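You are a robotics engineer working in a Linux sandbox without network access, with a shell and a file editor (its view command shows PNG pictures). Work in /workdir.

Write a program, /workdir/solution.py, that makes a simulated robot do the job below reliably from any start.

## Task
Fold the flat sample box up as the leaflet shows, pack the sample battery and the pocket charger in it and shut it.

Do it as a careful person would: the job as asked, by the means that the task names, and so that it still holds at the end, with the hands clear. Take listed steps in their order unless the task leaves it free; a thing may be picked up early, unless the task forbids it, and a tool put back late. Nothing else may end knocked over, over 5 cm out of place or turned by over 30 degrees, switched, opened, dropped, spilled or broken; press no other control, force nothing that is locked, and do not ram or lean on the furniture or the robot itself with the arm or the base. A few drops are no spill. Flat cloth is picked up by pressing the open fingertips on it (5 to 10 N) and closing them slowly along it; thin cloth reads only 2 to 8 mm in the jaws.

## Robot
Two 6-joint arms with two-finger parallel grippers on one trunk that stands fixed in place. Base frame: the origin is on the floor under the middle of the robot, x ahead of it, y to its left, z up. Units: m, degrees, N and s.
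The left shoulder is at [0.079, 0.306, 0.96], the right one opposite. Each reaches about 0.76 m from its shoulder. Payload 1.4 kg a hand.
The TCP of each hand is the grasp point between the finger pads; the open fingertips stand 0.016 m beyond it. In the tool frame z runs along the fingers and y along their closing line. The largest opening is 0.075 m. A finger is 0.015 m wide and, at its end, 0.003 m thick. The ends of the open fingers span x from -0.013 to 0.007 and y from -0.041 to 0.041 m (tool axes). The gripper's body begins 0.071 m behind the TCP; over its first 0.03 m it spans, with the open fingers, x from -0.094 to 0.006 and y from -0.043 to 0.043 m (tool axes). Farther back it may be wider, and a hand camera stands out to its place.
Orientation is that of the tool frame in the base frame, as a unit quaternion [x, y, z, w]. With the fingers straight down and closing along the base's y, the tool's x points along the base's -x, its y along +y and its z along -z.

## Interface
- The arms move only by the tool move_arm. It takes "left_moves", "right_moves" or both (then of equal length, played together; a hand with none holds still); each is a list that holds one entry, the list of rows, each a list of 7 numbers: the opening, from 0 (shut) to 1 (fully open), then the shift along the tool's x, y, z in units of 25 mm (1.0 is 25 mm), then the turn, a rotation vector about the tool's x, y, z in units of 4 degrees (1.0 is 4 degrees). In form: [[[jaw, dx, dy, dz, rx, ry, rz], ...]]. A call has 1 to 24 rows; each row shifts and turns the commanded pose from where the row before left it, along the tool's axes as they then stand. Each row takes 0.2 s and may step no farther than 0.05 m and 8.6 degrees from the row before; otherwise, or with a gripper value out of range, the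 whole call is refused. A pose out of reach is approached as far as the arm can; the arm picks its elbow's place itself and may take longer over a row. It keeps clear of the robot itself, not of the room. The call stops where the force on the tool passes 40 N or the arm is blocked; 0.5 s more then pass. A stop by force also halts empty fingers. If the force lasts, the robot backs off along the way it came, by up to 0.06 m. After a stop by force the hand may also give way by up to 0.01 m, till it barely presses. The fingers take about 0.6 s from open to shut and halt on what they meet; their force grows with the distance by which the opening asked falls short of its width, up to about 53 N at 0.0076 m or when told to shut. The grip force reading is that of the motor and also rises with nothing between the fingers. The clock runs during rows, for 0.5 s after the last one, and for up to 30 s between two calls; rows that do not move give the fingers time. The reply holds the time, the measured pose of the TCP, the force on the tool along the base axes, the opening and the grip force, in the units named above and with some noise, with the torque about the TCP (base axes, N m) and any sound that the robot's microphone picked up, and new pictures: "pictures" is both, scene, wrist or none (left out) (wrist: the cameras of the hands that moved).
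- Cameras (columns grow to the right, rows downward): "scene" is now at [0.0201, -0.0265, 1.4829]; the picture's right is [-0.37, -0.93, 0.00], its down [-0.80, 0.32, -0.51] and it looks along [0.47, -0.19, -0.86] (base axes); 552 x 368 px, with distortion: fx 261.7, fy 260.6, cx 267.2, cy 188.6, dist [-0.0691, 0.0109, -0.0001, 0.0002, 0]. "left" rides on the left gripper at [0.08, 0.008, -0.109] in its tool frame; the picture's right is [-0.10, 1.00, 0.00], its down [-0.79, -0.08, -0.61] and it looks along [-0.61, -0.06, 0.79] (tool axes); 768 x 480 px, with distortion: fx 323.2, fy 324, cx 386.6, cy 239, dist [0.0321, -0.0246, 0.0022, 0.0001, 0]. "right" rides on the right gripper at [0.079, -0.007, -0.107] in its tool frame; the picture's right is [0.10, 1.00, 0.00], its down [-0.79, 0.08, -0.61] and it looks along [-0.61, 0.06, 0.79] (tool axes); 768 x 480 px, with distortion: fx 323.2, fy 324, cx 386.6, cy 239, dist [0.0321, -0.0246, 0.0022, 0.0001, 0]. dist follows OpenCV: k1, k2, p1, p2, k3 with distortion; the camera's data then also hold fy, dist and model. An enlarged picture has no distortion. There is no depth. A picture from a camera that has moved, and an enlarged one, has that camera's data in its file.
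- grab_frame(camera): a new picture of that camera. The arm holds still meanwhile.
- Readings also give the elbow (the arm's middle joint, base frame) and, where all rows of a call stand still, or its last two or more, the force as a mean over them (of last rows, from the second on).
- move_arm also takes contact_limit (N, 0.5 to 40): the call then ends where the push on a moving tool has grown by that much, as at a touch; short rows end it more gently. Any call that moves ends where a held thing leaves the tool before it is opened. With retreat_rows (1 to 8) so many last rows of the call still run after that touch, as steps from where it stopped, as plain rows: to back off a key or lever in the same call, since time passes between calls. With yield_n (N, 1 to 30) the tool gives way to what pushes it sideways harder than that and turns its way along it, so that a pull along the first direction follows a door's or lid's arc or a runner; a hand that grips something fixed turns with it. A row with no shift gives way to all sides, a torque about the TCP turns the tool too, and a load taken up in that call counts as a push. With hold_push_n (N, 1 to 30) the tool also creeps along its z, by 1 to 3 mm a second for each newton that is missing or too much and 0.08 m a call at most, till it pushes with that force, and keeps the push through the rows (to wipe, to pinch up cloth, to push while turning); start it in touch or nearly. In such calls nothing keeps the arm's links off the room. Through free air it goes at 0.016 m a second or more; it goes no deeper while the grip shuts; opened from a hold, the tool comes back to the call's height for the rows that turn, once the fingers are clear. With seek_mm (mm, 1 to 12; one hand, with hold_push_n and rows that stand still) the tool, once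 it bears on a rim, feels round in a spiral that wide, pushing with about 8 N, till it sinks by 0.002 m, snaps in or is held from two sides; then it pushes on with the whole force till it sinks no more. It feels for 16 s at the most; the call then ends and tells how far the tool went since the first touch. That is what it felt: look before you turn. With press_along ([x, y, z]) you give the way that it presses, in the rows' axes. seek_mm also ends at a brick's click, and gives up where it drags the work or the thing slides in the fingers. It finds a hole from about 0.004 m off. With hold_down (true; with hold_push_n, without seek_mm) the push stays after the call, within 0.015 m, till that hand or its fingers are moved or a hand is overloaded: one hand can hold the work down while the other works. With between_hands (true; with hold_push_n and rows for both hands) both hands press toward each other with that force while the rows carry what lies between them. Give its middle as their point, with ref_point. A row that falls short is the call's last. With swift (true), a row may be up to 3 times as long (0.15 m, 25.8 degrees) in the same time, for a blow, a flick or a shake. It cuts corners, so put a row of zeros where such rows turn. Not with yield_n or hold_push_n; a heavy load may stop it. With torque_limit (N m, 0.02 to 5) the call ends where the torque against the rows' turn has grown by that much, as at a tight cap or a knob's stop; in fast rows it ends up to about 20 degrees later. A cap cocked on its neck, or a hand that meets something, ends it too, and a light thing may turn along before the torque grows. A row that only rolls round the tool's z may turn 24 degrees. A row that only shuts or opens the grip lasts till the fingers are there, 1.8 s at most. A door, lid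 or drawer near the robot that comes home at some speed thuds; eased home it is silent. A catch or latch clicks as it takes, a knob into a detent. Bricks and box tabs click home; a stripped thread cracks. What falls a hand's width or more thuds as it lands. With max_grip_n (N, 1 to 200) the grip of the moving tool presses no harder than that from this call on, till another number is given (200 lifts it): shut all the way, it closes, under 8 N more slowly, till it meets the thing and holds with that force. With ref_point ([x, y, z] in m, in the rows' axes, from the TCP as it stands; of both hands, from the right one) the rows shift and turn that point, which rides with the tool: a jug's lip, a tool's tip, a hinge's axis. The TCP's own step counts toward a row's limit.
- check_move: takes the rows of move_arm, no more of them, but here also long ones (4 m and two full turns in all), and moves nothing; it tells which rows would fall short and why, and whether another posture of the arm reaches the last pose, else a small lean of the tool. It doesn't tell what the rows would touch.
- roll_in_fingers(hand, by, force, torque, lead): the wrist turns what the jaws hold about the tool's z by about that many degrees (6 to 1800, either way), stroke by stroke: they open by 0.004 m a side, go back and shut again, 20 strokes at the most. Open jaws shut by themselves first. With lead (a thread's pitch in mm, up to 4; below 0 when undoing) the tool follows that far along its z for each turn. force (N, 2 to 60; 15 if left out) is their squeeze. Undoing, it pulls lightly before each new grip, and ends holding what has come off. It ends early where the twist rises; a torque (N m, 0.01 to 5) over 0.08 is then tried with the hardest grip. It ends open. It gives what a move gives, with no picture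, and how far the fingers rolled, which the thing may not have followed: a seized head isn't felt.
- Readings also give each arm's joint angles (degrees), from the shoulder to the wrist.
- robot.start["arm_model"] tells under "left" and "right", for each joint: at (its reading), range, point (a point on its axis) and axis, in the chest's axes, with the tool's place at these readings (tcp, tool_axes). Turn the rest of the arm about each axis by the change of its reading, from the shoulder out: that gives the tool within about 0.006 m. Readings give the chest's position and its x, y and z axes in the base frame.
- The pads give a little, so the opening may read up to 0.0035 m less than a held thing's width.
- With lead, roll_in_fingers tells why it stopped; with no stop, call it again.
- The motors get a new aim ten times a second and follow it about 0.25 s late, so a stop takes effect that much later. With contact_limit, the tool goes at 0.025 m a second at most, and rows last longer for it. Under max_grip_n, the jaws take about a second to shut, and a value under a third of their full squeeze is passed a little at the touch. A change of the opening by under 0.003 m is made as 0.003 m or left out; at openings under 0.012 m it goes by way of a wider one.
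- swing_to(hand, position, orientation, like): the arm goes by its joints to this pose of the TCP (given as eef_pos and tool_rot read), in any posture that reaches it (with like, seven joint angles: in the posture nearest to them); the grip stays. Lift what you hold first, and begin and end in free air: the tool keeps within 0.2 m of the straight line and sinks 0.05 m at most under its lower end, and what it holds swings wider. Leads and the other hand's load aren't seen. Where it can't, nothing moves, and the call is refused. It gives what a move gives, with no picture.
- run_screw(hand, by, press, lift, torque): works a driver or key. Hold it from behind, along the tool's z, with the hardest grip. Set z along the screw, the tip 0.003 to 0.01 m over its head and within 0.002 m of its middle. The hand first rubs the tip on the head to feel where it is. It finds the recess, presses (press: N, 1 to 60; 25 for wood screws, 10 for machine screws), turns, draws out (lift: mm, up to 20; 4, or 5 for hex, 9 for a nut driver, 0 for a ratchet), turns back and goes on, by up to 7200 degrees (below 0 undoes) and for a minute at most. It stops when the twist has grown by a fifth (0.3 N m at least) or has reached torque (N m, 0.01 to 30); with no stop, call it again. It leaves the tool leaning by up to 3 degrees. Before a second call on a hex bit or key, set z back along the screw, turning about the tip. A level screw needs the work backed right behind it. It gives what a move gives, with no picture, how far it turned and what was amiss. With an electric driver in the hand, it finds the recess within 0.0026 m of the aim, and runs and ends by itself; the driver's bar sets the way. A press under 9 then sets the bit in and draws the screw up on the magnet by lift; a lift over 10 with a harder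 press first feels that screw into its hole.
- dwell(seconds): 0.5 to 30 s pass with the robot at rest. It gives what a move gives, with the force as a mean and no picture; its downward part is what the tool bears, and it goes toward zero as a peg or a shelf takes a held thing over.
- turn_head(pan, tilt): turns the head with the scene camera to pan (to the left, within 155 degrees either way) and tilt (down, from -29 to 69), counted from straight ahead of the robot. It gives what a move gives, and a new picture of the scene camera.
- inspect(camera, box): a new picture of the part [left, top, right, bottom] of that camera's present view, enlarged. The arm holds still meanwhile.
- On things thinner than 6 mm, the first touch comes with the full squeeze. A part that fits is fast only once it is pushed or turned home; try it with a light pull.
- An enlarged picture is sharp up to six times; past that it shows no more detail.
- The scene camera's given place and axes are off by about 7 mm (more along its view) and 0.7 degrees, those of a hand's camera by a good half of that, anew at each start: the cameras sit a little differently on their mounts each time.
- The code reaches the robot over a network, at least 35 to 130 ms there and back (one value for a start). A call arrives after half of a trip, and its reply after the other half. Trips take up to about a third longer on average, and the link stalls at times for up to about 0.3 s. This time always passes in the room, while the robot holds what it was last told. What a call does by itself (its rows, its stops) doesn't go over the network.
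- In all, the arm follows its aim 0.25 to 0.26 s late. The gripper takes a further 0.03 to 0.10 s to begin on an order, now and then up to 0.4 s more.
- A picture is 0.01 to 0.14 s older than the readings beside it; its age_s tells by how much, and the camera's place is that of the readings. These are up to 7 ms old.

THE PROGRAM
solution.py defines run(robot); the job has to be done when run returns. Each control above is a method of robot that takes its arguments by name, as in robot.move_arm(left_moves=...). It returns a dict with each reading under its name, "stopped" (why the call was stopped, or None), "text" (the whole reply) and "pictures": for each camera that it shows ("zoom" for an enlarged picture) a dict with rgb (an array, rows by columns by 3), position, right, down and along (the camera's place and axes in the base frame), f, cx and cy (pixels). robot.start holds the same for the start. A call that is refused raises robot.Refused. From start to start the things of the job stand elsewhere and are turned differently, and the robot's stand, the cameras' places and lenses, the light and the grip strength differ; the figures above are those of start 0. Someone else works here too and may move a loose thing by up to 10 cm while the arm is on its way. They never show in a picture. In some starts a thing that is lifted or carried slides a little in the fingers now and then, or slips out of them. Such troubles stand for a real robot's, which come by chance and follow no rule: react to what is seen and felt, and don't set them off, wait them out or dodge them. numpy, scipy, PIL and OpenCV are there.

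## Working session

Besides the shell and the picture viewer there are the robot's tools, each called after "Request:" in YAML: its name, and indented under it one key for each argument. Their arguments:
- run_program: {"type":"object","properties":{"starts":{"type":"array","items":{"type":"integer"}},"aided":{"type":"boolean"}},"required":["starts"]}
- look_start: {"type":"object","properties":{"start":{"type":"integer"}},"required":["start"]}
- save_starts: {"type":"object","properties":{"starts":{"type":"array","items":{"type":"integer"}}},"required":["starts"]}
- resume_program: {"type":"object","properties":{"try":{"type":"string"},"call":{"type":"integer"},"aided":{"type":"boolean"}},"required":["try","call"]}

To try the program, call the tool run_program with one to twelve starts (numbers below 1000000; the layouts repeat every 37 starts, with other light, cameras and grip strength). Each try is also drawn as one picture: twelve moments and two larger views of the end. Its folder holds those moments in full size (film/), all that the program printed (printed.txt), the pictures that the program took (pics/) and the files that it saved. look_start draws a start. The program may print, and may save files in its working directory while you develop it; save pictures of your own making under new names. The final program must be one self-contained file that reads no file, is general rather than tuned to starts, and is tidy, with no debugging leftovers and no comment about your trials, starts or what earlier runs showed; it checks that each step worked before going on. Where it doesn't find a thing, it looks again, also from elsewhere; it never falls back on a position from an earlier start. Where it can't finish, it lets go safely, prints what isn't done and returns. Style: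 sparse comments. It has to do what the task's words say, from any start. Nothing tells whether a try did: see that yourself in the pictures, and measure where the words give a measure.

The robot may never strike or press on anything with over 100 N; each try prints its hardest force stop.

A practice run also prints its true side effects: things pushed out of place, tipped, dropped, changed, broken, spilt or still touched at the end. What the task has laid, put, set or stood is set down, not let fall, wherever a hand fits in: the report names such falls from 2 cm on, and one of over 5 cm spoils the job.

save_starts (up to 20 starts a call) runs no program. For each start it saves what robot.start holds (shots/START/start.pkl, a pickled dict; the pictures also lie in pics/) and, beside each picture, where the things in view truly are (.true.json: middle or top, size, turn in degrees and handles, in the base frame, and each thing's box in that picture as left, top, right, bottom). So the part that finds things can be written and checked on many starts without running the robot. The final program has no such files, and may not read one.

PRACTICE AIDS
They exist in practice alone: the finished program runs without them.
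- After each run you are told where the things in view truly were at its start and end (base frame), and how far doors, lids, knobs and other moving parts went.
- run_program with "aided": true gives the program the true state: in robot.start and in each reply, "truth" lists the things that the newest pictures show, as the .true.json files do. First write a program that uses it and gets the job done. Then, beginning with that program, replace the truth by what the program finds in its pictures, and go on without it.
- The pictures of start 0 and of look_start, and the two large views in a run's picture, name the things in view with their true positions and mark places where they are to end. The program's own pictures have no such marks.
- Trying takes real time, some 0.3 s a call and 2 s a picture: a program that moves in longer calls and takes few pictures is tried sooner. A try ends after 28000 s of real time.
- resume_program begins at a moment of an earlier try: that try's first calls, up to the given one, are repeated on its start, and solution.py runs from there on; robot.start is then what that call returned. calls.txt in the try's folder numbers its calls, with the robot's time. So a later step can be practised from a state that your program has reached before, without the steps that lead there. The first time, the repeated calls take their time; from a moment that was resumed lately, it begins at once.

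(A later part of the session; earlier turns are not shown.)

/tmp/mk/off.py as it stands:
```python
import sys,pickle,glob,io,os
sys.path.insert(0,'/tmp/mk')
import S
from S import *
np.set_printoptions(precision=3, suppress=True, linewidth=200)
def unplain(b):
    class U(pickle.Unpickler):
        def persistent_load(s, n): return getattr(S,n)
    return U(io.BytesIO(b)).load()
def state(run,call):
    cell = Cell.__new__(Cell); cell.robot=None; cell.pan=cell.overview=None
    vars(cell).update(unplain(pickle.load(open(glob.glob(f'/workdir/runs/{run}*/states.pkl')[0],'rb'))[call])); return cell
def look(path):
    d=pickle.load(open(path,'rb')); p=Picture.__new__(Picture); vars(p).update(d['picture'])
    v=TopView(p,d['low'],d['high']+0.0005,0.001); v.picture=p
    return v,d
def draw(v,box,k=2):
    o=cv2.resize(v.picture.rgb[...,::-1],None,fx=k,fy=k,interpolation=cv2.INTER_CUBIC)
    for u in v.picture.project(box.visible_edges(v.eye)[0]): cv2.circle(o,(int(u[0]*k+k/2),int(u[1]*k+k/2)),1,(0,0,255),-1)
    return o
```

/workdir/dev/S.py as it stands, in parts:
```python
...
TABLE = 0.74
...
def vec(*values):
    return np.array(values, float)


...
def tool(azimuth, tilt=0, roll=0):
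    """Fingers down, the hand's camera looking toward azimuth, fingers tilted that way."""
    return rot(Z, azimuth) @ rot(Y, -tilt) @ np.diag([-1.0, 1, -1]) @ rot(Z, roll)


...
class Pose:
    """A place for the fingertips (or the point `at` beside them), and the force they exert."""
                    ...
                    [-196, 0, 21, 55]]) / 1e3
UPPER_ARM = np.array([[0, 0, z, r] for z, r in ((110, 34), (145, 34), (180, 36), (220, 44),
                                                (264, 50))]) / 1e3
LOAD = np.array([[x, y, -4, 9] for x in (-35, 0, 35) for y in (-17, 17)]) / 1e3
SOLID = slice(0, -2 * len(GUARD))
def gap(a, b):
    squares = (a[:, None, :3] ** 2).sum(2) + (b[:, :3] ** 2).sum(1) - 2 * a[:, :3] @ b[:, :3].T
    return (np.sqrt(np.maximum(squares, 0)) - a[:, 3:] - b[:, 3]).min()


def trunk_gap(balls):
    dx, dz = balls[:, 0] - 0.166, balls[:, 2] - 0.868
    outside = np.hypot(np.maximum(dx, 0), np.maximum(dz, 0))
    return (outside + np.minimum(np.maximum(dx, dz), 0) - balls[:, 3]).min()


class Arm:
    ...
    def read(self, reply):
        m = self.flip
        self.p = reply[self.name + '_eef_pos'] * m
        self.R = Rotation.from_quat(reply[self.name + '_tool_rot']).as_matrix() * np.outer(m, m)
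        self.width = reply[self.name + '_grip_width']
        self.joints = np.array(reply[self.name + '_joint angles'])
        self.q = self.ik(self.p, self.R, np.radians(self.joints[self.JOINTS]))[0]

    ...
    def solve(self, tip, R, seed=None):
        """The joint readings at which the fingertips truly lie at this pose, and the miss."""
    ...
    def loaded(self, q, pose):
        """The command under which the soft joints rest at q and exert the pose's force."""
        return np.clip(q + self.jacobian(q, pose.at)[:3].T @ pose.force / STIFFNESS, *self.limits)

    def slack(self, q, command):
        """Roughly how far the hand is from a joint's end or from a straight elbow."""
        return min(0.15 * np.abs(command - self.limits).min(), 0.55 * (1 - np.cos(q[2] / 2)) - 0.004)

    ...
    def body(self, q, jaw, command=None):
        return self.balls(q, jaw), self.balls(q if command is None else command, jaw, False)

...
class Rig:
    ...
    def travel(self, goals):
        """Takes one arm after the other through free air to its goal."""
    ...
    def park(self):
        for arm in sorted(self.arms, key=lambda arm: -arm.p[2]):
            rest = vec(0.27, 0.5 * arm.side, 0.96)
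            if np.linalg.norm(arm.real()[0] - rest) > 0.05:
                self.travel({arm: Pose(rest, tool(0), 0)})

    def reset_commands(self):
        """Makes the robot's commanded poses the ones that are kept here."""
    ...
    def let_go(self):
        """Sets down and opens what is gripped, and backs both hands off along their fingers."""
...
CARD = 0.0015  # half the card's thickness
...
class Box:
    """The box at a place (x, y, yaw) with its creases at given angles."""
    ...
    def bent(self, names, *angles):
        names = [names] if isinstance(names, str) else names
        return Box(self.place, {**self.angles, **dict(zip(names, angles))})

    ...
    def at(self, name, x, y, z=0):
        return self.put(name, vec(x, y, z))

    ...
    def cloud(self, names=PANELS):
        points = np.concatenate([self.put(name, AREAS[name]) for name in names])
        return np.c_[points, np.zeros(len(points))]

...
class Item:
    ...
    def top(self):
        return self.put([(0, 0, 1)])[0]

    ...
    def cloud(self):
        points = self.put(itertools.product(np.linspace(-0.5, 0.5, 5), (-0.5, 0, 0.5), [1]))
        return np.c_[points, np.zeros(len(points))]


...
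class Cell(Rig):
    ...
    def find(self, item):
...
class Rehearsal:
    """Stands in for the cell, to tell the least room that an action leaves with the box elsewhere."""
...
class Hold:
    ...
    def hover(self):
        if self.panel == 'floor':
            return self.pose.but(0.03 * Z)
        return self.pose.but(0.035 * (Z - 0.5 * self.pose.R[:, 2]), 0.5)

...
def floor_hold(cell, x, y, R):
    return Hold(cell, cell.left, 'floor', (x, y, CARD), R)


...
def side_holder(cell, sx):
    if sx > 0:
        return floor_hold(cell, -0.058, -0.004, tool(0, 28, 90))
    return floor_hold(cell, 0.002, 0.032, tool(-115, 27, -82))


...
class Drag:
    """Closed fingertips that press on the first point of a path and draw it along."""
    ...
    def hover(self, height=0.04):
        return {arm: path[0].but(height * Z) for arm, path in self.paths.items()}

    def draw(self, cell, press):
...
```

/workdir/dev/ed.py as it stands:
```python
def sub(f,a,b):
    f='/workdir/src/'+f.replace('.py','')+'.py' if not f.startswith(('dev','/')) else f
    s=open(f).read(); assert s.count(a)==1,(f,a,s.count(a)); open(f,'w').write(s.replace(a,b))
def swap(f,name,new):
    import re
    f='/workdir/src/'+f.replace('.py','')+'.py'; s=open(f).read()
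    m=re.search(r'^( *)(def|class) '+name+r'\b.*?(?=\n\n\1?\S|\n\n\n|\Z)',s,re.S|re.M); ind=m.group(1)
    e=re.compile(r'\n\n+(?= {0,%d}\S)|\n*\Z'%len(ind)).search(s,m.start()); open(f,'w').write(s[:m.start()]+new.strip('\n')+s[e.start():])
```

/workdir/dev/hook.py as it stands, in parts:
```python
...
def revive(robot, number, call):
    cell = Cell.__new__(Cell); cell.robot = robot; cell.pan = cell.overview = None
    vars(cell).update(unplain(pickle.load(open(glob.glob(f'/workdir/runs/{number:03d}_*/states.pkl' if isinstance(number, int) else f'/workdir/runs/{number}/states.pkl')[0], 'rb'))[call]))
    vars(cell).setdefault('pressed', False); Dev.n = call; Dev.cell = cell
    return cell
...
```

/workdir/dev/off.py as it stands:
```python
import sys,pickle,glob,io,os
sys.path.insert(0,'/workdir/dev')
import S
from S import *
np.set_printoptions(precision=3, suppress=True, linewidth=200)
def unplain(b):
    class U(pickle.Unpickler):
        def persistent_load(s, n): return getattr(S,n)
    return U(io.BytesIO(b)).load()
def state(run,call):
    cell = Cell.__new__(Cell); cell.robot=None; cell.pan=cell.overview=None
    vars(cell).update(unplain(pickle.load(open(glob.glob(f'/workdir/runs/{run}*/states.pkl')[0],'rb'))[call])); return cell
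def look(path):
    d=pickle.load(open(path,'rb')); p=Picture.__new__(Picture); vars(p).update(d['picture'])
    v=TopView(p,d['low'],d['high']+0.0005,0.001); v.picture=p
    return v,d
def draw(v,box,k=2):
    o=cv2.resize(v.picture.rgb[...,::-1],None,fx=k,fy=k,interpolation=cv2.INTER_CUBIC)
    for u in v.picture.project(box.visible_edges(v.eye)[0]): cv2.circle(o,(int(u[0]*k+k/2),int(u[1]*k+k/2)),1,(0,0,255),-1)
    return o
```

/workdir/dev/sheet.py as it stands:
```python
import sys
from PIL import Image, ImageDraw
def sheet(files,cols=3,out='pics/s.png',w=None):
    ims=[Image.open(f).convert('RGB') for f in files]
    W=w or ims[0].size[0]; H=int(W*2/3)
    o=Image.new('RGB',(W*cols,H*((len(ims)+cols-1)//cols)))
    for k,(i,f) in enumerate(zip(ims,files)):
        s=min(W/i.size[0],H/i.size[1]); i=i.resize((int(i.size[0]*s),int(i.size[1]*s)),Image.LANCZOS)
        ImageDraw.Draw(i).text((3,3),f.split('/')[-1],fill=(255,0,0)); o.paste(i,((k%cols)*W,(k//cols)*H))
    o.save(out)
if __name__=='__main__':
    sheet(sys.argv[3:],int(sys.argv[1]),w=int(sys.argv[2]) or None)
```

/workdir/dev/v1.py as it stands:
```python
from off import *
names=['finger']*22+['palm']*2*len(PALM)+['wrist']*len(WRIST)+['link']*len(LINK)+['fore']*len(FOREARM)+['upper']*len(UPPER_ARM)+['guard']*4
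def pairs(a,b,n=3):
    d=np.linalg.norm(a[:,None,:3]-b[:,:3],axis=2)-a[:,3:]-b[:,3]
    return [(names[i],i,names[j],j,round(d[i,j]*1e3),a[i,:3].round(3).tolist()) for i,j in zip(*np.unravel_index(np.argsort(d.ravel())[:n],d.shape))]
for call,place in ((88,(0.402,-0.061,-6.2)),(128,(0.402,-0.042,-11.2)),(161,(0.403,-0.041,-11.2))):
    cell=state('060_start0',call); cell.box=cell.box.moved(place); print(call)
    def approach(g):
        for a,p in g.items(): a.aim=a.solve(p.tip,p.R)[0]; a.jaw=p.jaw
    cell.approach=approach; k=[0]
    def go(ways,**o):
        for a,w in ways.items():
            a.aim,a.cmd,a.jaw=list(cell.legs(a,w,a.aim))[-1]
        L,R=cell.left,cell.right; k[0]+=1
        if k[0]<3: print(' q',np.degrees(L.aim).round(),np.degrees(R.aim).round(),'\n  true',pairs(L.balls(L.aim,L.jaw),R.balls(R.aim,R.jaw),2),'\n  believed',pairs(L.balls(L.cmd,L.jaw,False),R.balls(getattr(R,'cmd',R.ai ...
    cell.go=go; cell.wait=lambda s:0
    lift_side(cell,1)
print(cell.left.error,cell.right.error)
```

```bash
cd /workdir; cat > dev/v3.py <<'E'
exec(open('v1.py').read().split('for call')[0])
cell=state('060_start0',128); L,R=cell.left,cell.right
for a in cell.arms: a.error=np.zeros(9)
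cell.table.edge=0.1
class Rec(Rehearsal):
    def take(s,arm,pose):
        Rehearsal.take(s,arm,pose)
        if arm is R: W.append(s.bodies[arm])
for place in ((0.37,-0.1,0),(0.40,-0.05,-10),(0.44,-0.05,-20)):
    out=[]
    for act in (lift_side,set_side):
        W=[]; cell.box=Box(place,{'far side':0 if act is lift_side else 66}); Rec(cell,vec(*place),lambda r:act(r,1)); out+=W
    tr=np.concatenate([b[0] for b in out]); be=np.concatenate([b[1] for b in out]); elbow=np.concatenate([b[0][62:71] for b in out])
    box=Box(place); obs=box.bent('far side',138).cloud(['far side','far front ear','far back ear']); res=[]
    for az in (0,-15,-30,-45,-60):
      for tilt in (20,28,36):
        best=None
        for roll in range(-90,120,15):
            p=Pose(box.at('floor',-0.058,-0.004,CARD),box.B@tool(az,tilt,roll),0,-15*Z+3*box.B[:,0]); q,miss=L.solve(p.tip,p.R); c=L.loaded(q,p); b=L.body(q,0,c)
            r=np.array([L.slack(q,c)-miss,trunk_gap(b[1])-.018,gap(b[0],tr),gap(b[1],be),gap(b[0],elbow)-.04,gap(b[0][SOLID],obs)])
            if best is None or np.minimum(r,.03).sum()+5*r.min()>best[0]: best=(np.minimum(r,.03).sum()+5*r.min(),roll,(r*1e3).round(),np.degrees(q).round())
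        print(place,az,tilt,*best[1:])
E
cd dev; python3 v3.py
```

```text
(0.37, -0.1, 0) 0 20 -60 [-2.  9. 49. 31.  9. 79.] [ 60.  45.  96.  29. 107. 117.]
(0.37, -0.1, 0) 0 28 -60 [ -5. -11.  66.  53.  32.  90.] [ 62.  43. 102.  20. 114. 117.]
(0.37, -0.1, 0) 0 36 90 [122. -12.  27.  56. -13. 105.] [ 72.  58.  79.  30. 124. -22.]
(0.37, -0.1, 0) -15 20 -75 [ 3.  8. 48. 39. 27. 76.] [ 59.  43. 102.  21. 104. 117.]
(0.37, -0.1, 0) -15 28 90 [151.   3.  40.  65.   0. 104.] [ 70.  52.  88.  23. 112. -39.]
(0.37, -0.1, 0) -15 36 60 [165.   1.  46.  50.   6. 103.] [ 70.  50.  93.  14. 119. -11.]
(0.37, -0.1, 0) -30 20 -90 [ 7. 11. 45. 40. 32. 68.] [ 57.  41. 106.  15.  99. 115.]
(0.37, -0.1, 0) -30 28 75 [172.   5.  49.  70.   9. 103.] [ 68.  47.  97.  13. 107. -41.]
(0.37, -0.1, 0) -30 36 45 [178.   8.  51.  54.  11. 102.] [ 67.  45. 103.   2. 111. -14.]
(0.37, -0.1, 0) -45 20 75 [162.  11.  46.  62.   6.  99.] [ 65.  47.  94.  20.  97. -56.]
(0.37, -0.1, 0) -45 28 30 [179.  30.  46.  35.   8.  97.] [ 62.  44.  99.  10.  98. -15.]
(0.37, -0.1, 0) -45 36 30 [163.  17.  55.  56.  21. 100.] [ 63.  41. 109.  -5. 101. -15.]
(0.37, -0.1, 0) -60 20 60 [158.  17.  50.  47.  10.  92.] [ 63.  46.  95.  19.  91. -57.]
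(0.37, -0.1, 0) -60 28 45 [177.  21.  57.  51.  17.  98.] [ 62.  42. 104.   6.  91. -43.]
(0.37, -0.1, 0) -60 36 30 [155.  27.  58.  60.  28. 100.] [ 61.  40. 113.  -8.  90. -29.]
(0.4, -0.05, -10) 0 20 -75 [10. 40. 42. 44.  2. 94.] [ 51.  38. 112.  15. 103. 114.]
(0.4, -0.05, -10) 0 28 -75 [  9.  18.  56.  68.  16. 101.] [ 53.  36. 119.   4. 109. 115.]
(0.4, -0.05, -10) 0 36 -75 [ 11.  -2.  70.  93.  33. 103.] [ 56.  36. 125.  -8. 115. 115.]
(0.4, -0.05, -10) -15 20 -90 [15. 43. 51. 52. 16. 88.] [ 49.  37. 115.  10.  98. 112.]
(0.4, -0.05, -10) -15 28 -90 [15. 21. 70. 75. 33. 97.] [ 50.  35. 124.  -4. 102. 113.]
(0.4, -0.05, -10) -15 36 -90 [ 18.   1.  70.  99.  55. 103.] [ 52.  35. 131. -19. 105. 112.]
(0.4, -0.05, -10) -30 20 -90 [59. 32. 44. 37. 24. 68.] [ 46.  37. 114.   9.  92.  95.]
(0.4, -0.05, -10) -30 28 -90 [60. 13. 67. 60. 42. 75.] [ 46.  35. 123.  -6.  93.  95.]
(0.4, -0.05, -10) -30 36 75 [129.  10.  54.  90.  14. 104.] [ 60.  38. 123. -15. 102. -58.]
(0.4, -0.05, -10) -45 20 -90 [102.  29.  32.  24.  25.  51.] [ 43.  39. 110.  11.  86.  79.]
(0.4, -0.05, -10) -45 28 -90 [103.  14.  49.  44.  48.  57.] [ 43.  37. 119.  -4.  84.  79.]
(0.4, -0.05, -10) -45 36 60 [122.  22.  63.  85.  23. 103.] [ 56.  36. 125. -17.  90. -59.]
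(0.4, -0.05, -10) -60 20 -90 [144.  33.  16.  13.  17.  43.] [ 42.  42. 104.  16.  81.  63.]
(0.4, -0.05, -10) -60 28 -90 [146.  23.  25.  28.  41.  45.] [ 40.  40. 113.   2.  76.  63.]
(0.4, -0.05, -10) -60 36 -30 [146.  27.  30.  30.  28.  71.] [ 44.  38. 116.  -7.  75.   8.]
(0.44, -0.05, -20) 0 20 -75 [54. 69. 52. 45. 25. 94.] [ 44.  41. 106.  15.  98.  97.]
(0.44, -0.05, -20) 0 28 -75 [ 55.  47.  71.  72.  35. 101.] [ 45.  38. 115.   1. 101.  97.]
(0.44, -0.05, -20) 0 36 -75 [ 57.  27.  73.  98.  49. 103.] [ 47.  37. 123. -13. 105.  97.]
(0.44, -0.05, -20) -15 20 -90 [58. 75. 54. 52. 39. 88.] [ 41.  41. 108.  12.  92.  96.]
(0.44, -0.05, -20) -15 28 -90 [59. 54. 71. 77. 57. 97.] [ 42.  38. 117.  -3.  93.  96.]
(0.44, -0.05, -20) -15 36 -90 [ 61.  36.  73. 101.  73. 103.] [ 42.  38. 126. -19.  94.  96.]
(0.44, -0.05, -20) -30 20 -90 [100.  70.  48.  39.  39.  68.] [ 39.  43. 104.  14.  86.  80.]
(0.44, -0.05, -20) -30 28 -90 [102.  53.  64.  63.  63.  75.] [ 38.  40. 114.  -1.  85.  80.]
(0.44, -0.05, -20) -30 36 -90 [102.  38.  71.  86.  86.  82.] [ 38.  39. 122. -17.  83.  80.]
(0.44, -0.05, -20) -45 20 -90 [142.  71.  34.  25.  29.  51.] [37. 45. 98. 19. 81. 64.]
(0.44, -0.05, -20) -45 28 -90 [143.  59.  46.  44.  56.  57.] [ 36.  43. 107.   5.  77.  64.]
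(0.44, -0.05, -20) -45 36 -90 [143.  49.  58.  64.  80.  62.] [ 34.  42. 115.  -9.  73.  64.]
(0.44, -0.05, -20) -60 20 75 [30. 71. 51. 46. 12. 86.] [  47.   41.  106.   17.   79. -107.]
(0.44, -0.05, -20) -60 28 75 [30. 65. 67. 72. 37. 83.] [  45.   38.  114.    4.   74. -107.]
(0.44, -0.05, -20) -60 36 60 [71. 69. 75. 83. 52. 89.] [ 43.  38. 119.  -7.  69. -91.]
```

```bash
cd /workdir/dev; python3 - <<'E'
from ed import *
sub('f_folds','floor_hold(cell, -0.058, -0.004, tool(0, 28, 90))','floor_hold(cell, -0.056, -0.002, tool(-48, 30, 45))')
sub('a_arm','''((110, 34), (145, 34), (180, 36), (220, 44),
                                                (264, 50))]) / 1e3''','''((110, 34), (145, 36), (180, 44), (220, 60),
                                                (264, 75))]) / 1e3''')
E
cd ..; cat dev/tr; ./build "RESUME=('060_start17',437); Dev.trace=('draw',); Dev.shots=1; Dev.cams=('right',); Dev.stop=lambda step: Dev.n>440"
```

```text
#!/bin/bash
# compact trace: dev/tr RUN [keep L]
grep -E "\]     |heard|HITCH|=====|\] see|STOPPED" /workdir/runs/$1*/log.txt | sed -E 's/^\[([0-9]+) [0-9]+s\] +[a-z_]+ ([0-9])/\1 #\2/; s/err\([^)]*\)//; s/box 0\.[0-9]* -?0\.[0-9]* //; s/ +/ /g; s/\[ /[/g' | { [ -z "$2" ] && sed -E 's/ L\[[^|R]*//' || cat; } | cut -c1-${W:-170}
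```

Request:
resume_program:
  try: "060_start17"
  call: 437
  aided: true

```text
start 17: the program ran to its end; ended at 1155 s after 52 calls; force stops 0; side effects: none; picture: runs/061_start17/film.png
truly, at the start (base frame, m): flat sample box middle [0.475, -0.108, 0.741], turned -2.0 degrees; sample battery middle [0.578, 0.344, 0.748], turned 70.0 degrees; flat sample box inside top [0.476, -0.106, 0.743], turned -2.0 degrees; pocket charger middle [0.712, -0.331, 0.749], turned -13.0 degrees; flat sample box left front ear middle [0.357, -0.197, 0.741], turned to -0.0 degrees (shut 90.0, open 0.0); flat sample box left side middle [0.36, -0.104, 0.741], turned to -0.0 degrees (shut 90.0, open 0.0); flat sample box front wall middle [0.472, -0.204, 0.741], turned to -0.0 degrees (shut 90.0, open 0.0); flat sample box wall top middle [0.471, -0.236, 0.741], turned to -0.0 degrees (shut 90.0, open 0.0); flat sample box inner wall middle [0.47, -0.268, 0.741], turned to -0.0 degrees (shut 90.0, open 0.0); flat sample box left back ear middle [0.363, -0.012, 0.741], turned to 0.0 degrees (shut 90.0, open 0.0); flat sample box back wall middle [0.479, -0.012, 0.741], turned to -0.0 degrees (shut 90.0, open 0.0); flat sample box right front ear middle [0.588, -0.204, 0.741], turned to -0.0 degrees (shut 90.0, open 0.0); flat sample box right side middle [0.591, -0.112, 0.741], turned to -0.0 degrees (shut 90.0, open 0.0); flat sample box left lid wing middle [0.378, 0.084, 0.741], turned to 0.0 degrees (shut 90.0, open 0.0); flat sample box lid middle [0.482, 0.078, 0.741], turned to -0.0 degrees (shut 90.0, open 0.0); flat sample box right back ear middle [0.594, -0.019, 0.741], turned to 0.0 degrees (shut 90.0, open 0.0)
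truly, at the end (base frame, m): flat sample box middle [0.425, -0.05, 0.741], turned -65.0 degrees; sample battery middle [0.418, -0.015, 0.751], turned 115.0 degrees; flat sample box inside top [0.427, -0.05, 0.743], turned -65.0 degrees; pocket charger middle [0.712, -0.331, 0.749], turned -13.0 degrees; flat sample box right front ear middle [0.392, -0.129, 0.77], turned to 89.6 degrees (shut 90.0, open 0.0)
truly, parts that move: flat sample box left front ear turns from 90 (shut) to 0 (open) degrees: -0 at the start, -7.9 to 150.8 on the way, 89.6 at the end; flat sample box left side turns from 90 (shut) to 0 (open) degrees: -0 at the start, -0 to 137.4 on the way, 89.6 at the end; flat sample box front wall turns from 90 (shut) to 0 (open) degrees: -0 at the start, -0 to 90.8 on the way, 89.6 at the end; flat sample box wall top turns from 90 (shut) to 0 (open) degrees: -0 at the start, -0.1 to 98.2 on the way, 79.8 at the end; flat sample box inner wall turns from 90 (shut) to 0 (open) degrees: -0 at the start, -0 to 99.5 on the way, 99.4 at the end; flat sample box left back ear turns from 90 (shut) to 0 (open) degrees: 0 at the start, -7.9 to 150.6 on the way, 89 at the end; flat sample box back wall turns from 90 (shut) to 0 (open) degrees: -0 at the start, -0.6 to 74.6 on the way, 23.4 at the end; flat sample box right front ear turns from 90 (shut) to 0 (open) degrees: -0 at the start, -2.5 to 145.8 on the way, 89.6 at the end
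END box 0.425 -0.050 -65 err(5,2,0.0) S+~90 S-~90 FE+=90 FE-~90 fr~90 top~81 in~98 BE+~91 BE-~92 bk~26 lid~14 flap~65 W+~90 W-~93 489 calls
```

```bash
cd /workdir; dev/tr 061 | cut -c1-70; python3 dev/sheet.py 4 380 $(ls runs/061_start17/pics/*_right.png | head -12)
```

```text
[437 0s] ===== packing the charger
444 #1 R[376 144 35]d[1 2 3]F[1 1 -1]w0.0 | -65 S+=90 FE+=90 fr=90 top
447 #2 R[375 144 24]d[1 3 2]F[1 1 0]w0.0 | -65 S+=90 FE+=90 fr=90 top=
450 #3 R[377 146 23]d[2 4 7]F[1 1 -1]w0.0 | -65 S+=90 FE+=90 fr=90 top
453 #4 R[377 147 23]d[2 6 7]F[0 0 -4]w0.0 | -65 S+=90 FE+=90 fr=90 top
456 #5 R[377 146 21]d[2 5 5]F[0 0 -6]w0.0 | -65 S+=90 FE+=90 fr=90 top
459 #1 R[328 47 3]d[-2 -2 -13]F[-3 -6 0]w0.0 | -65 S+=90 FE+=90 fr=90 
462 #2 R[282 -48 3]d[-5 -6 -14]F[-3 -6 2]w0.0 | -65 S+=90 S-=90 FE+=90
465 #3 R[282 -48 2]d[-5 -6 -14]F[-3 -6 2]w0.0 | -65 S+=90 S-=90 FE+=90
468 #4 R[282 -48 2]d[-5 -6 -14]F[-3 -6 2]w0.0 | -65 S+=90 S-=90 FE+=90
475 #1 R[283 -47 2]d[-1 0 0]F[1 1 -7]w0.0 | -65 S+=90 S-=90 FE+=90 fr=
478 #2 R[286 -45 5]d[2 2 3]F[1 1 -1]w0.0 | -65 S+=90 S-=90 FE+=90 fr=9
481 #3 R[286 -45 4]d[2 2 2]F[0 0 0]w0.0 | -65 S+=90 S-=90 FE+=90 fr=90
484 #4 R[285 -47 38]d[1 0 -3]F[0 -2 3]w0.0 | -65 S+=90 S-=90 FE+=90 fr
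[489 1154s] see -65 S+~90 S-~90 FE+=90 FE-~90 fr~90 top~81 in~98 BE+~9
[489 1154s] ===== packing the charger
```

View /workdir/pics/s.png

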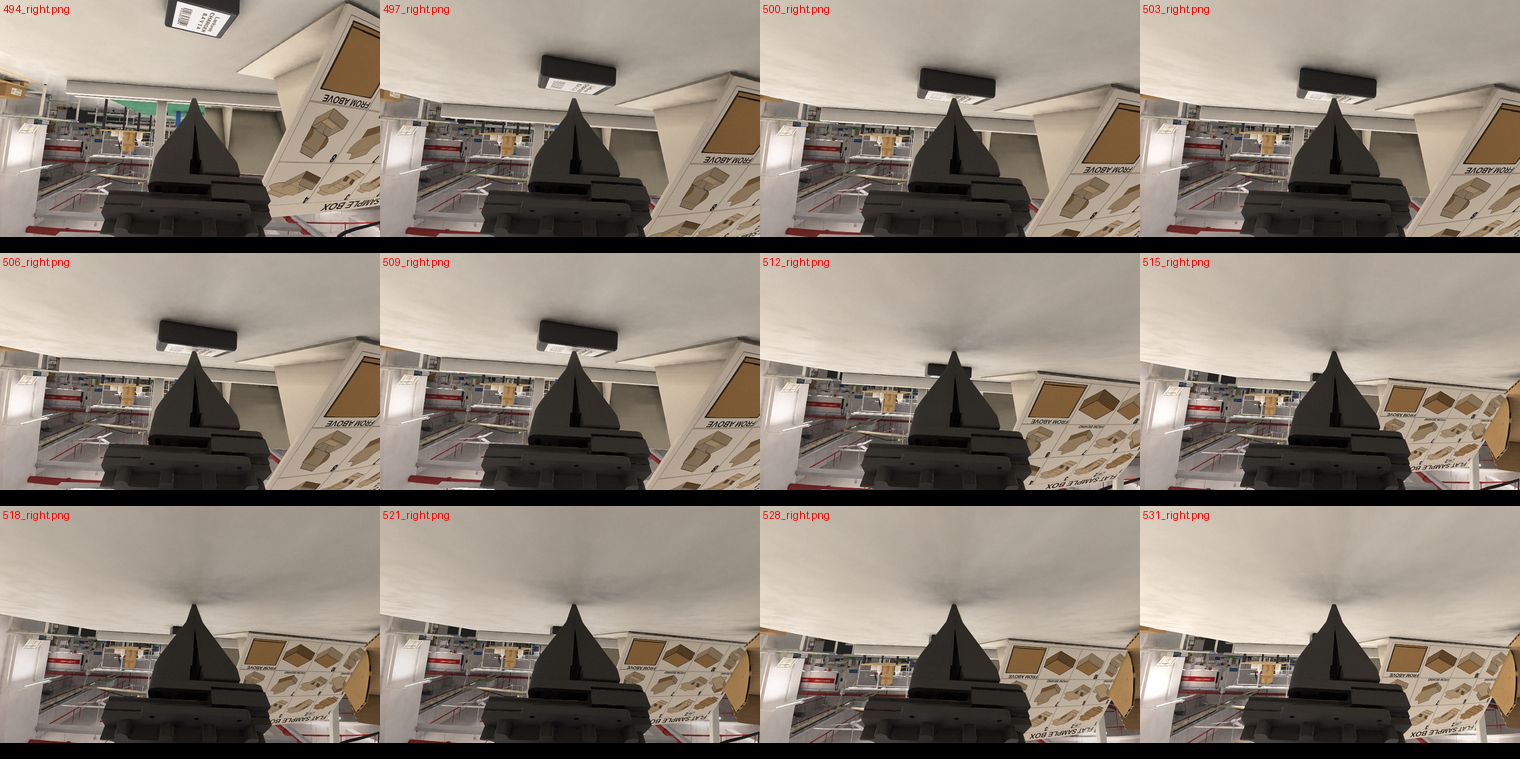

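```bash
cd /workdir; grep -h -B3 -A2 "slide_item" runs/05[89]_*/log.txt runs/060_*/log.txt | grep -E "slide_item|find" | awk '/slide_item/{print prev[$4]; print; want=$4; next} {prev[$4]=$0; if($4==want){print "      ->" $0; want=""}}' | cut -c1-90 | head -48; cat > dev/v4.py <<'E'
from off import *
cell=state('060_start17',437); R=cell.right; R.error[:]=0
for x in (0.55,0.6,0.65,0.68,0.712,0.74,0.76):
    out=[]
    for roll in (0,90,-90):
      for tilt in range(0,80,2):
        p=Pose(vec(x,-0.33,TABLE+0.018),tool(-3,tilt,roll),0,-6*Z); q,miss=R.solve(p.tip,p.R); 
        if R.slack(q,R.loaded(q,p))-miss>0.004: out.append((roll,tilt,np.degrees(q).round())); break
    print(x,*out)
E
cd dev; python3 v4.py; cat /tmp/m1.txt | tail -n +18 | cut -c1-170
```

```text
[30 28s] slide_item battery [0.496 0.356]
      ->[37 50s] find battery [ 0.498  0.355 -0.75 ] err(-21,5,2) z0.748 tilt0

[467 1161s] slide_item charger [ 0.484 -0.448]
      ->[474 1174s] find charger [  0.488  -0.447 174.5  ] err(-11,3,0) z0.749 tilt0
[37 50s] find battery [ 0.498  0.355 -0.75 ] err(-21,5,2) z0.748 tilt0
[30 30s] slide_item battery [0.4   0.296]
      ->[37 52s] find battery [ 0.399  0.295 88.5  ] err(6,5,-0) z0.748 tilt0
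[37 52s] find battery [ 0.399  0.295 88.5  ] err(6,5,-0) z0.748 tilt0
[102 181s] slide_item battery [0.412 0.344]
      ->[112 204s] find battery [ 0.413  0.345 90.   ] err(7,4,1) z0.748 tilt0
[112 204s] find battery [ 0.413  0.345 90.   ] err(7,4,1) z0.748 tilt0
[425 1100s] slide_item battery [0.508 0.344]
      ->[433 1117s] find battery [  0.512   0.343 159.625] err(4,1,1) z0.748 tilt0
[474 1174s] find charger [  0.488  -0.447 174.5  ] err(-11,3,0) z0.749 tilt0
[468 1187s] slide_item charger [ 0.508 -0.328]

[470 1193s] HITCH ('the charger has moved',) slide_item:1588 < pack:1775 < act:1862 < atte
[474 1174s] find charger [  0.488  -0.447 174.5  ] err(-11,3,0) z0.749 tilt0
[478 1202s] slide_item charger [ 0.508 -0.328]

[480 1209s] HITCH ('the charger has moved',) slide_item:1588 < pack:1775 < act:1862 < atte
[474 1174s] find charger [  0.488  -0.447 174.5  ] err(-11,3,0) z0.749 tilt0
[488 1218s] slide_item charger [ 0.508 -0.328]

[490 1224s] HITCH ('the charger has moved',) slide_item:1588 < pack:1775 < act:1862 < atte
[474 1174s] find charger [  0.488  -0.447 174.5  ] err(-11,3,0) z0.749 tilt0
[498 1234s] slide_item charger [ 0.508 -0.328]

[500 1240s] HITCH ('the charger has moved',) slide_item:1588 < pack:1775 < act:1862 < atte
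[474 1174s] find charger [  0.488  -0.447 174.5  ] err(-11,3,0) z0.749 tilt0
[508 1249s] slide_item charger [ 0.508 -0.328]

[510 1256s] HITCH ('the charger has moved',) slide_item:1588 < pack:1775 < act:1862 < atte
[474 1174s] find charger [  0.488  -0.447 174.5  ] err(-11,3,0) z0.749 tilt0
[518 1265s] slide_item charger [ 0.508 -0.328]

[520 1271s] HITCH ('the charger has moved',) slide_item:1588 < pack:1775 < act:1862 < atte
[433 1117s] find battery [  0.512   0.343 159.625] err(4,1,1) z0.748 tilt0
[31 31s] slide_item battery [ 0.484 -0.352]
      ->[42 59s] find battery [ 0.486 -0.354 18.5  ] err(5,-3,-2) z0.748 tilt0
[29 29s] find battery [  0.55    0.222 150.   ] err(2,-25,0) z0.748 tilt0
[30 29s] slide_item battery [0.508 0.344]
      ->[40 60s] find battery [  0.51    0.344 150.   ] err(1,-27,-1) z0.748 tilt0
[30 29s] find charger [ 0.453 -0.463 96.   ] err(-1,-23,1) z0.749 tilt0
[40 60s] slide_item charger [ 0.448 -0.496]
      ->[51 76s] find charger [ 0.45  -0.496 94.5  ] err(-2,-22,-0) z0.749 tilt0
0.55 (0, 2, array([-3., 74., 33., 71., 90., -0.])) (90, 0, array([-9., 61., 59., 60., 90., 84.])) (-90, 0, array([  2.,  61.,  60.,  59.,  90., -85.]))
0.6 (0, 12, array([-3., 78., 25., 65., 90., -0.])) (90, 4, array([-8., 74., 34., 68., 90., 85.])) (-90, 4, array([  2.,  74.,  35.,  67.,  90., -85.]))
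0.65 (0, 24, array([-3., 75., 33., 48., 90.,  0.])) (90, 14, array([-8., 78., 27., 61., 89., 86.])) (-90, 14, array([  2.,  78.,  27.,  61.,  91., -85.]))
0.68 (0, 30, array([-3., 78., 28., 44., 90.,  0.])) (90, 22, array([-7., 76., 35., 48., 88., 86.])) (-90, 22, array([  2.,  76.,  34.,  48.,  92., -86.]))
0.712 (0, 38, array([-3., 78., 31., 32., 90.,  0.])) (90, 28, array([-7., 83., 23., 46., 88., 86.])) (-90, 28, array([  2.,  83.,  22.,  47.,  92., -86.]))
0.74 (0, 44, array([-2., 84., 24., 29., 90.,  0.])) (90, 36, array([-7., 82., 29., 33., 88., 87.])) (-90, 36, array([  2.,  82.,  28.,  34.,  93., -86.]))
0.76 (0, 50, array([-2., 84., 27., 19., 91.,  0.])) (90, 42, array([-7., 83., 31., 24., 88., 87.])) (-90, 42, array([  2.,  84.,  29.,  25.,  93., -86.]))
22: box [ 0.42  -0.16  11.336] edge 0.222 foot 0.64 moves 9 slides 1 t 957 cpu 69 ok
23: box [0.363 0.188 3.776] edge 0.216 foot 0.61 moves 7 slides 8 t 800 cpu 75 LEFT ['packing the charger', 'tucking the flap in']
      !! HITCH ('a pose is out of reach',) travel<slide_item<pack
24: box [ 0.421 -0.05   7.37 ] edge 0.256 foot 0.64 moves 10 slides 0 t 908 cpu 84 ok
25: box [ 0.381 -0.21  -9.766] edge 0.214 foot 0.63 moves 9 slides 2 t 980 cpu 78 ok
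26: box [ 0.446  0.124 21.016] edge 0.250 foot 0.70 moves 7 slides 2 t 908 cpu 57 ok
27: box [  0.483  -0.132 -13.054] edge 0.220 foot 0.70 moves 13 slides 1 t 1019 cpu 106 ok
28: box [ 0.375 -0.031 18.023] edge 0.212 foot 0.64 moves 13 slides 1 t 1042 cpu 109 ok
29: box [ 0.5    0.056 -4.583] edge 0.268 foot 0.74 moves 8 slides 1 t 936 cpu 80 ok
30: box [ 0.395 -0.103  6.853] edge 0.214 foot 0.66 moves 11 slides 0 t 991 cpu 112 ok
31: box [  0.49    0.1   -12.541] edge 0.346 foot 0.72 moves 9 slides 2 t 994 cpu 95 ok
32: box [ 0.41   0.074 -8.477] edge 0.272 foot 0.68 moves 7 slides 0 t 861 cpu 66 ok
33: box [ 0.434  0.068 40.931] edge 0.208 foot 0.67 moves 8 slides 1 t 888 cpu 66 ok
34: box [ 0.502 -0.113 -8.608] edge 0.300 foot 0.69 moves 8 slides 1 t 896 cpu 57 ok
35: box [ 0.443  0.004 32.477] edge 0.212 foot 0.66 moves 8 slides 0 t 886 cpu 75 ok
```

```bash
cd /workdir; cat > dev/x1.py <<'E'
def run(robot):
    cell = revive(robot, '060_start17', 437); item = cell.items[1]; arm = cell.right
    for tilt, roll, press in ((47, 0, 6), (47, 0, 12), (41, 0, 6), (47, 90, 6), (36, 90, 6), (36, -90, 6), (30, 0, 6)):
        cell.find(item); before = item.place.copy()
        globals()['reaching'] = lambda a, p: [tool(-3, tilt, roll)]
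        try:
            drag = Drag(cell, {arm: [np.linspace(item.top(), item.top() - 0.025 * X, 3)]})
            cell.travel(drag.hover()); drag.draw(cell, press); cell.park()
        except Hitch as h:
            print(h); cell.let_go(); cell.reset_commands(); cell.park()
        cell.find(item); print(tilt, roll, press, before, item.place - before)
E
./build "$(cat dev/x1.py)"
```

```text
(no output)
```

Request:
resume_program:
  try: "060_start17"
  call: 437
  aided: true

```text
start 17: the program ran to its end; ended at 1241 s after 66 calls; force stops 1, the hardest at 40 N; side effects: none; picture: runs/062_start17/film.png
truly, at the start (base frame, m): flat sample box middle [0.475, -0.108, 0.741], turned -2.0 degrees; sample battery middle [0.578, 0.344, 0.748], turned 70.0 degrees; flat sample box inside top [0.476, -0.106, 0.743], turned -2.0 degrees; pocket charger middle [0.712, -0.331, 0.749], turned -13.0 degrees; flat sample box left front ear middle [0.357, -0.197, 0.741], turned to -0.0 degrees (shut 90.0, open 0.0); flat sample box left side middle [0.36, -0.104, 0.741], turned to -0.0 degrees (shut 90.0, open 0.0); flat sample box front wall middle [0.472, -0.204, 0.741], turned to -0.0 degrees (shut 90.0, open 0.0); flat sample box wall top middle [0.471, -0.236, 0.741], turned to -0.0 degrees (shut 90.0, open 0.0); flat sample box inner wall middle [0.47, -0.268, 0.741], turned to -0.0 degrees (shut 90.0, open 0.0); flat sample box left back ear middle [0.363, -0.012, 0.741], turned to 0.0 degrees (shut 90.0, open 0.0); flat sample box back wall middle [0.479, -0.012, 0.741], turned to -0.0 degrees (shut 90.0, open 0.0); flat sample box right front ear middle [0.588, -0.204, 0.741], turned to -0.0 degrees (shut 90.0, open 0.0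); flat sample box right side middle [0.591, -0.112, 0.741], turned to -0.0 degrees (shut 90.0, open 0.0); flat sample box left lid wing middle [0.378, 0.084, 0.741], turned to 0.0 degrees (shut 90.0, open 0.0); flat sample box lid middle [0.482, 0.078, 0.741], turned to -0.0 degrees (shut 90.0, open 0.0); flat sample box right back ear middle [0.594, -0.019, 0.741], turned to 0.0 degrees (shut 90.0, open 0.0)
truly, at the end (base frame, m): flat sample box middle [0.425, -0.05, 0.741], turned -65.0 degrees; sample battery middle [0.418, -0.015, 0.751], turned 115.0 degrees; flat sample box inside top [0.427, -0.05, 0.743], turned -65.0 degrees; pocket charger middle [0.611, -0.324, 0.749], turned -14.0 degrees
truly, parts that move: flat sample box left front ear turns from 90 (shut) to 0 (open) degrees: -0 at the start, -0 to -0 on the way, -0 at the end; flat sample box left side turns from 90 (shut) to 0 (open) degrees: -0 at the start, -0 to 89.6 on the way, 89.6 at the end; flat sample box front wall turns from 90 (shut) to 0 (open) degrees: -0 at the start, -0 to 89.6 on the way, 89.6 at the end; flat sample box wall top turns from 90 (shut) to 0 (open) degrees: -0 at the start, -0 to 79.8 on the way, 79.8 at the end; flat sample box inner wall turns from 90 (shut) to 0 (open) degrees: -0 at the start, -0 to -0 on the way, -0 at the end; flat sample box left back ear turns from 90 (shut) to 0 (open) degrees: 0 at the start, 0 to 89 on the way, 89 at the end; flat sample box back wall turns from 90 (shut) to 0 (open) degrees: -0 at the start, -0 to 23.4 on the way, 23.4 at the end; flat sample box right front ear turns from 90 (shut) to 0 (open) degrees: -0 at the start, -0 to -0 on the way, -0 at the end
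stopped in row 6 (right hand): the force on the tool passed its limit at 40 N (the readings are from after the stop); the commanded pose is now the measured one
47 0 6 [ 0.711 -0.33  75.875] [ 0.    -0.     1.125]
stopped in row 17 (right hand): the arm was blocked (hand on something outside); the commanded pose is now the measured one
47 0 12 [ 0.711 -0.33  77.   ] [ 0. -0.  0.]
stopped in row 7 (right hand): the arm was blocked (hand on something outside); the commanded pose is now the measured one
41 0 6 [ 0.712 -0.33  77.   ] [-0.018  0.001  0.   ]
stopped in row 7 (right hand): the arm was blocked (hand on something outside); the commanded pose is now the measured one
47 90 6 [ 0.695 -0.329 77.   ] [-0.019  0.002 -0.75 ]
36 90 6 [ 0.675 -0.326 74.75 ] [-0.021  0.002  1.125]
36 -90 6 [ 0.654 -0.323 75.875] [-0.021 -0.001  0.   ]
30 0 6 [ 0.632 -0.324 75.875] [-0.021  0.001  0.   ]
```

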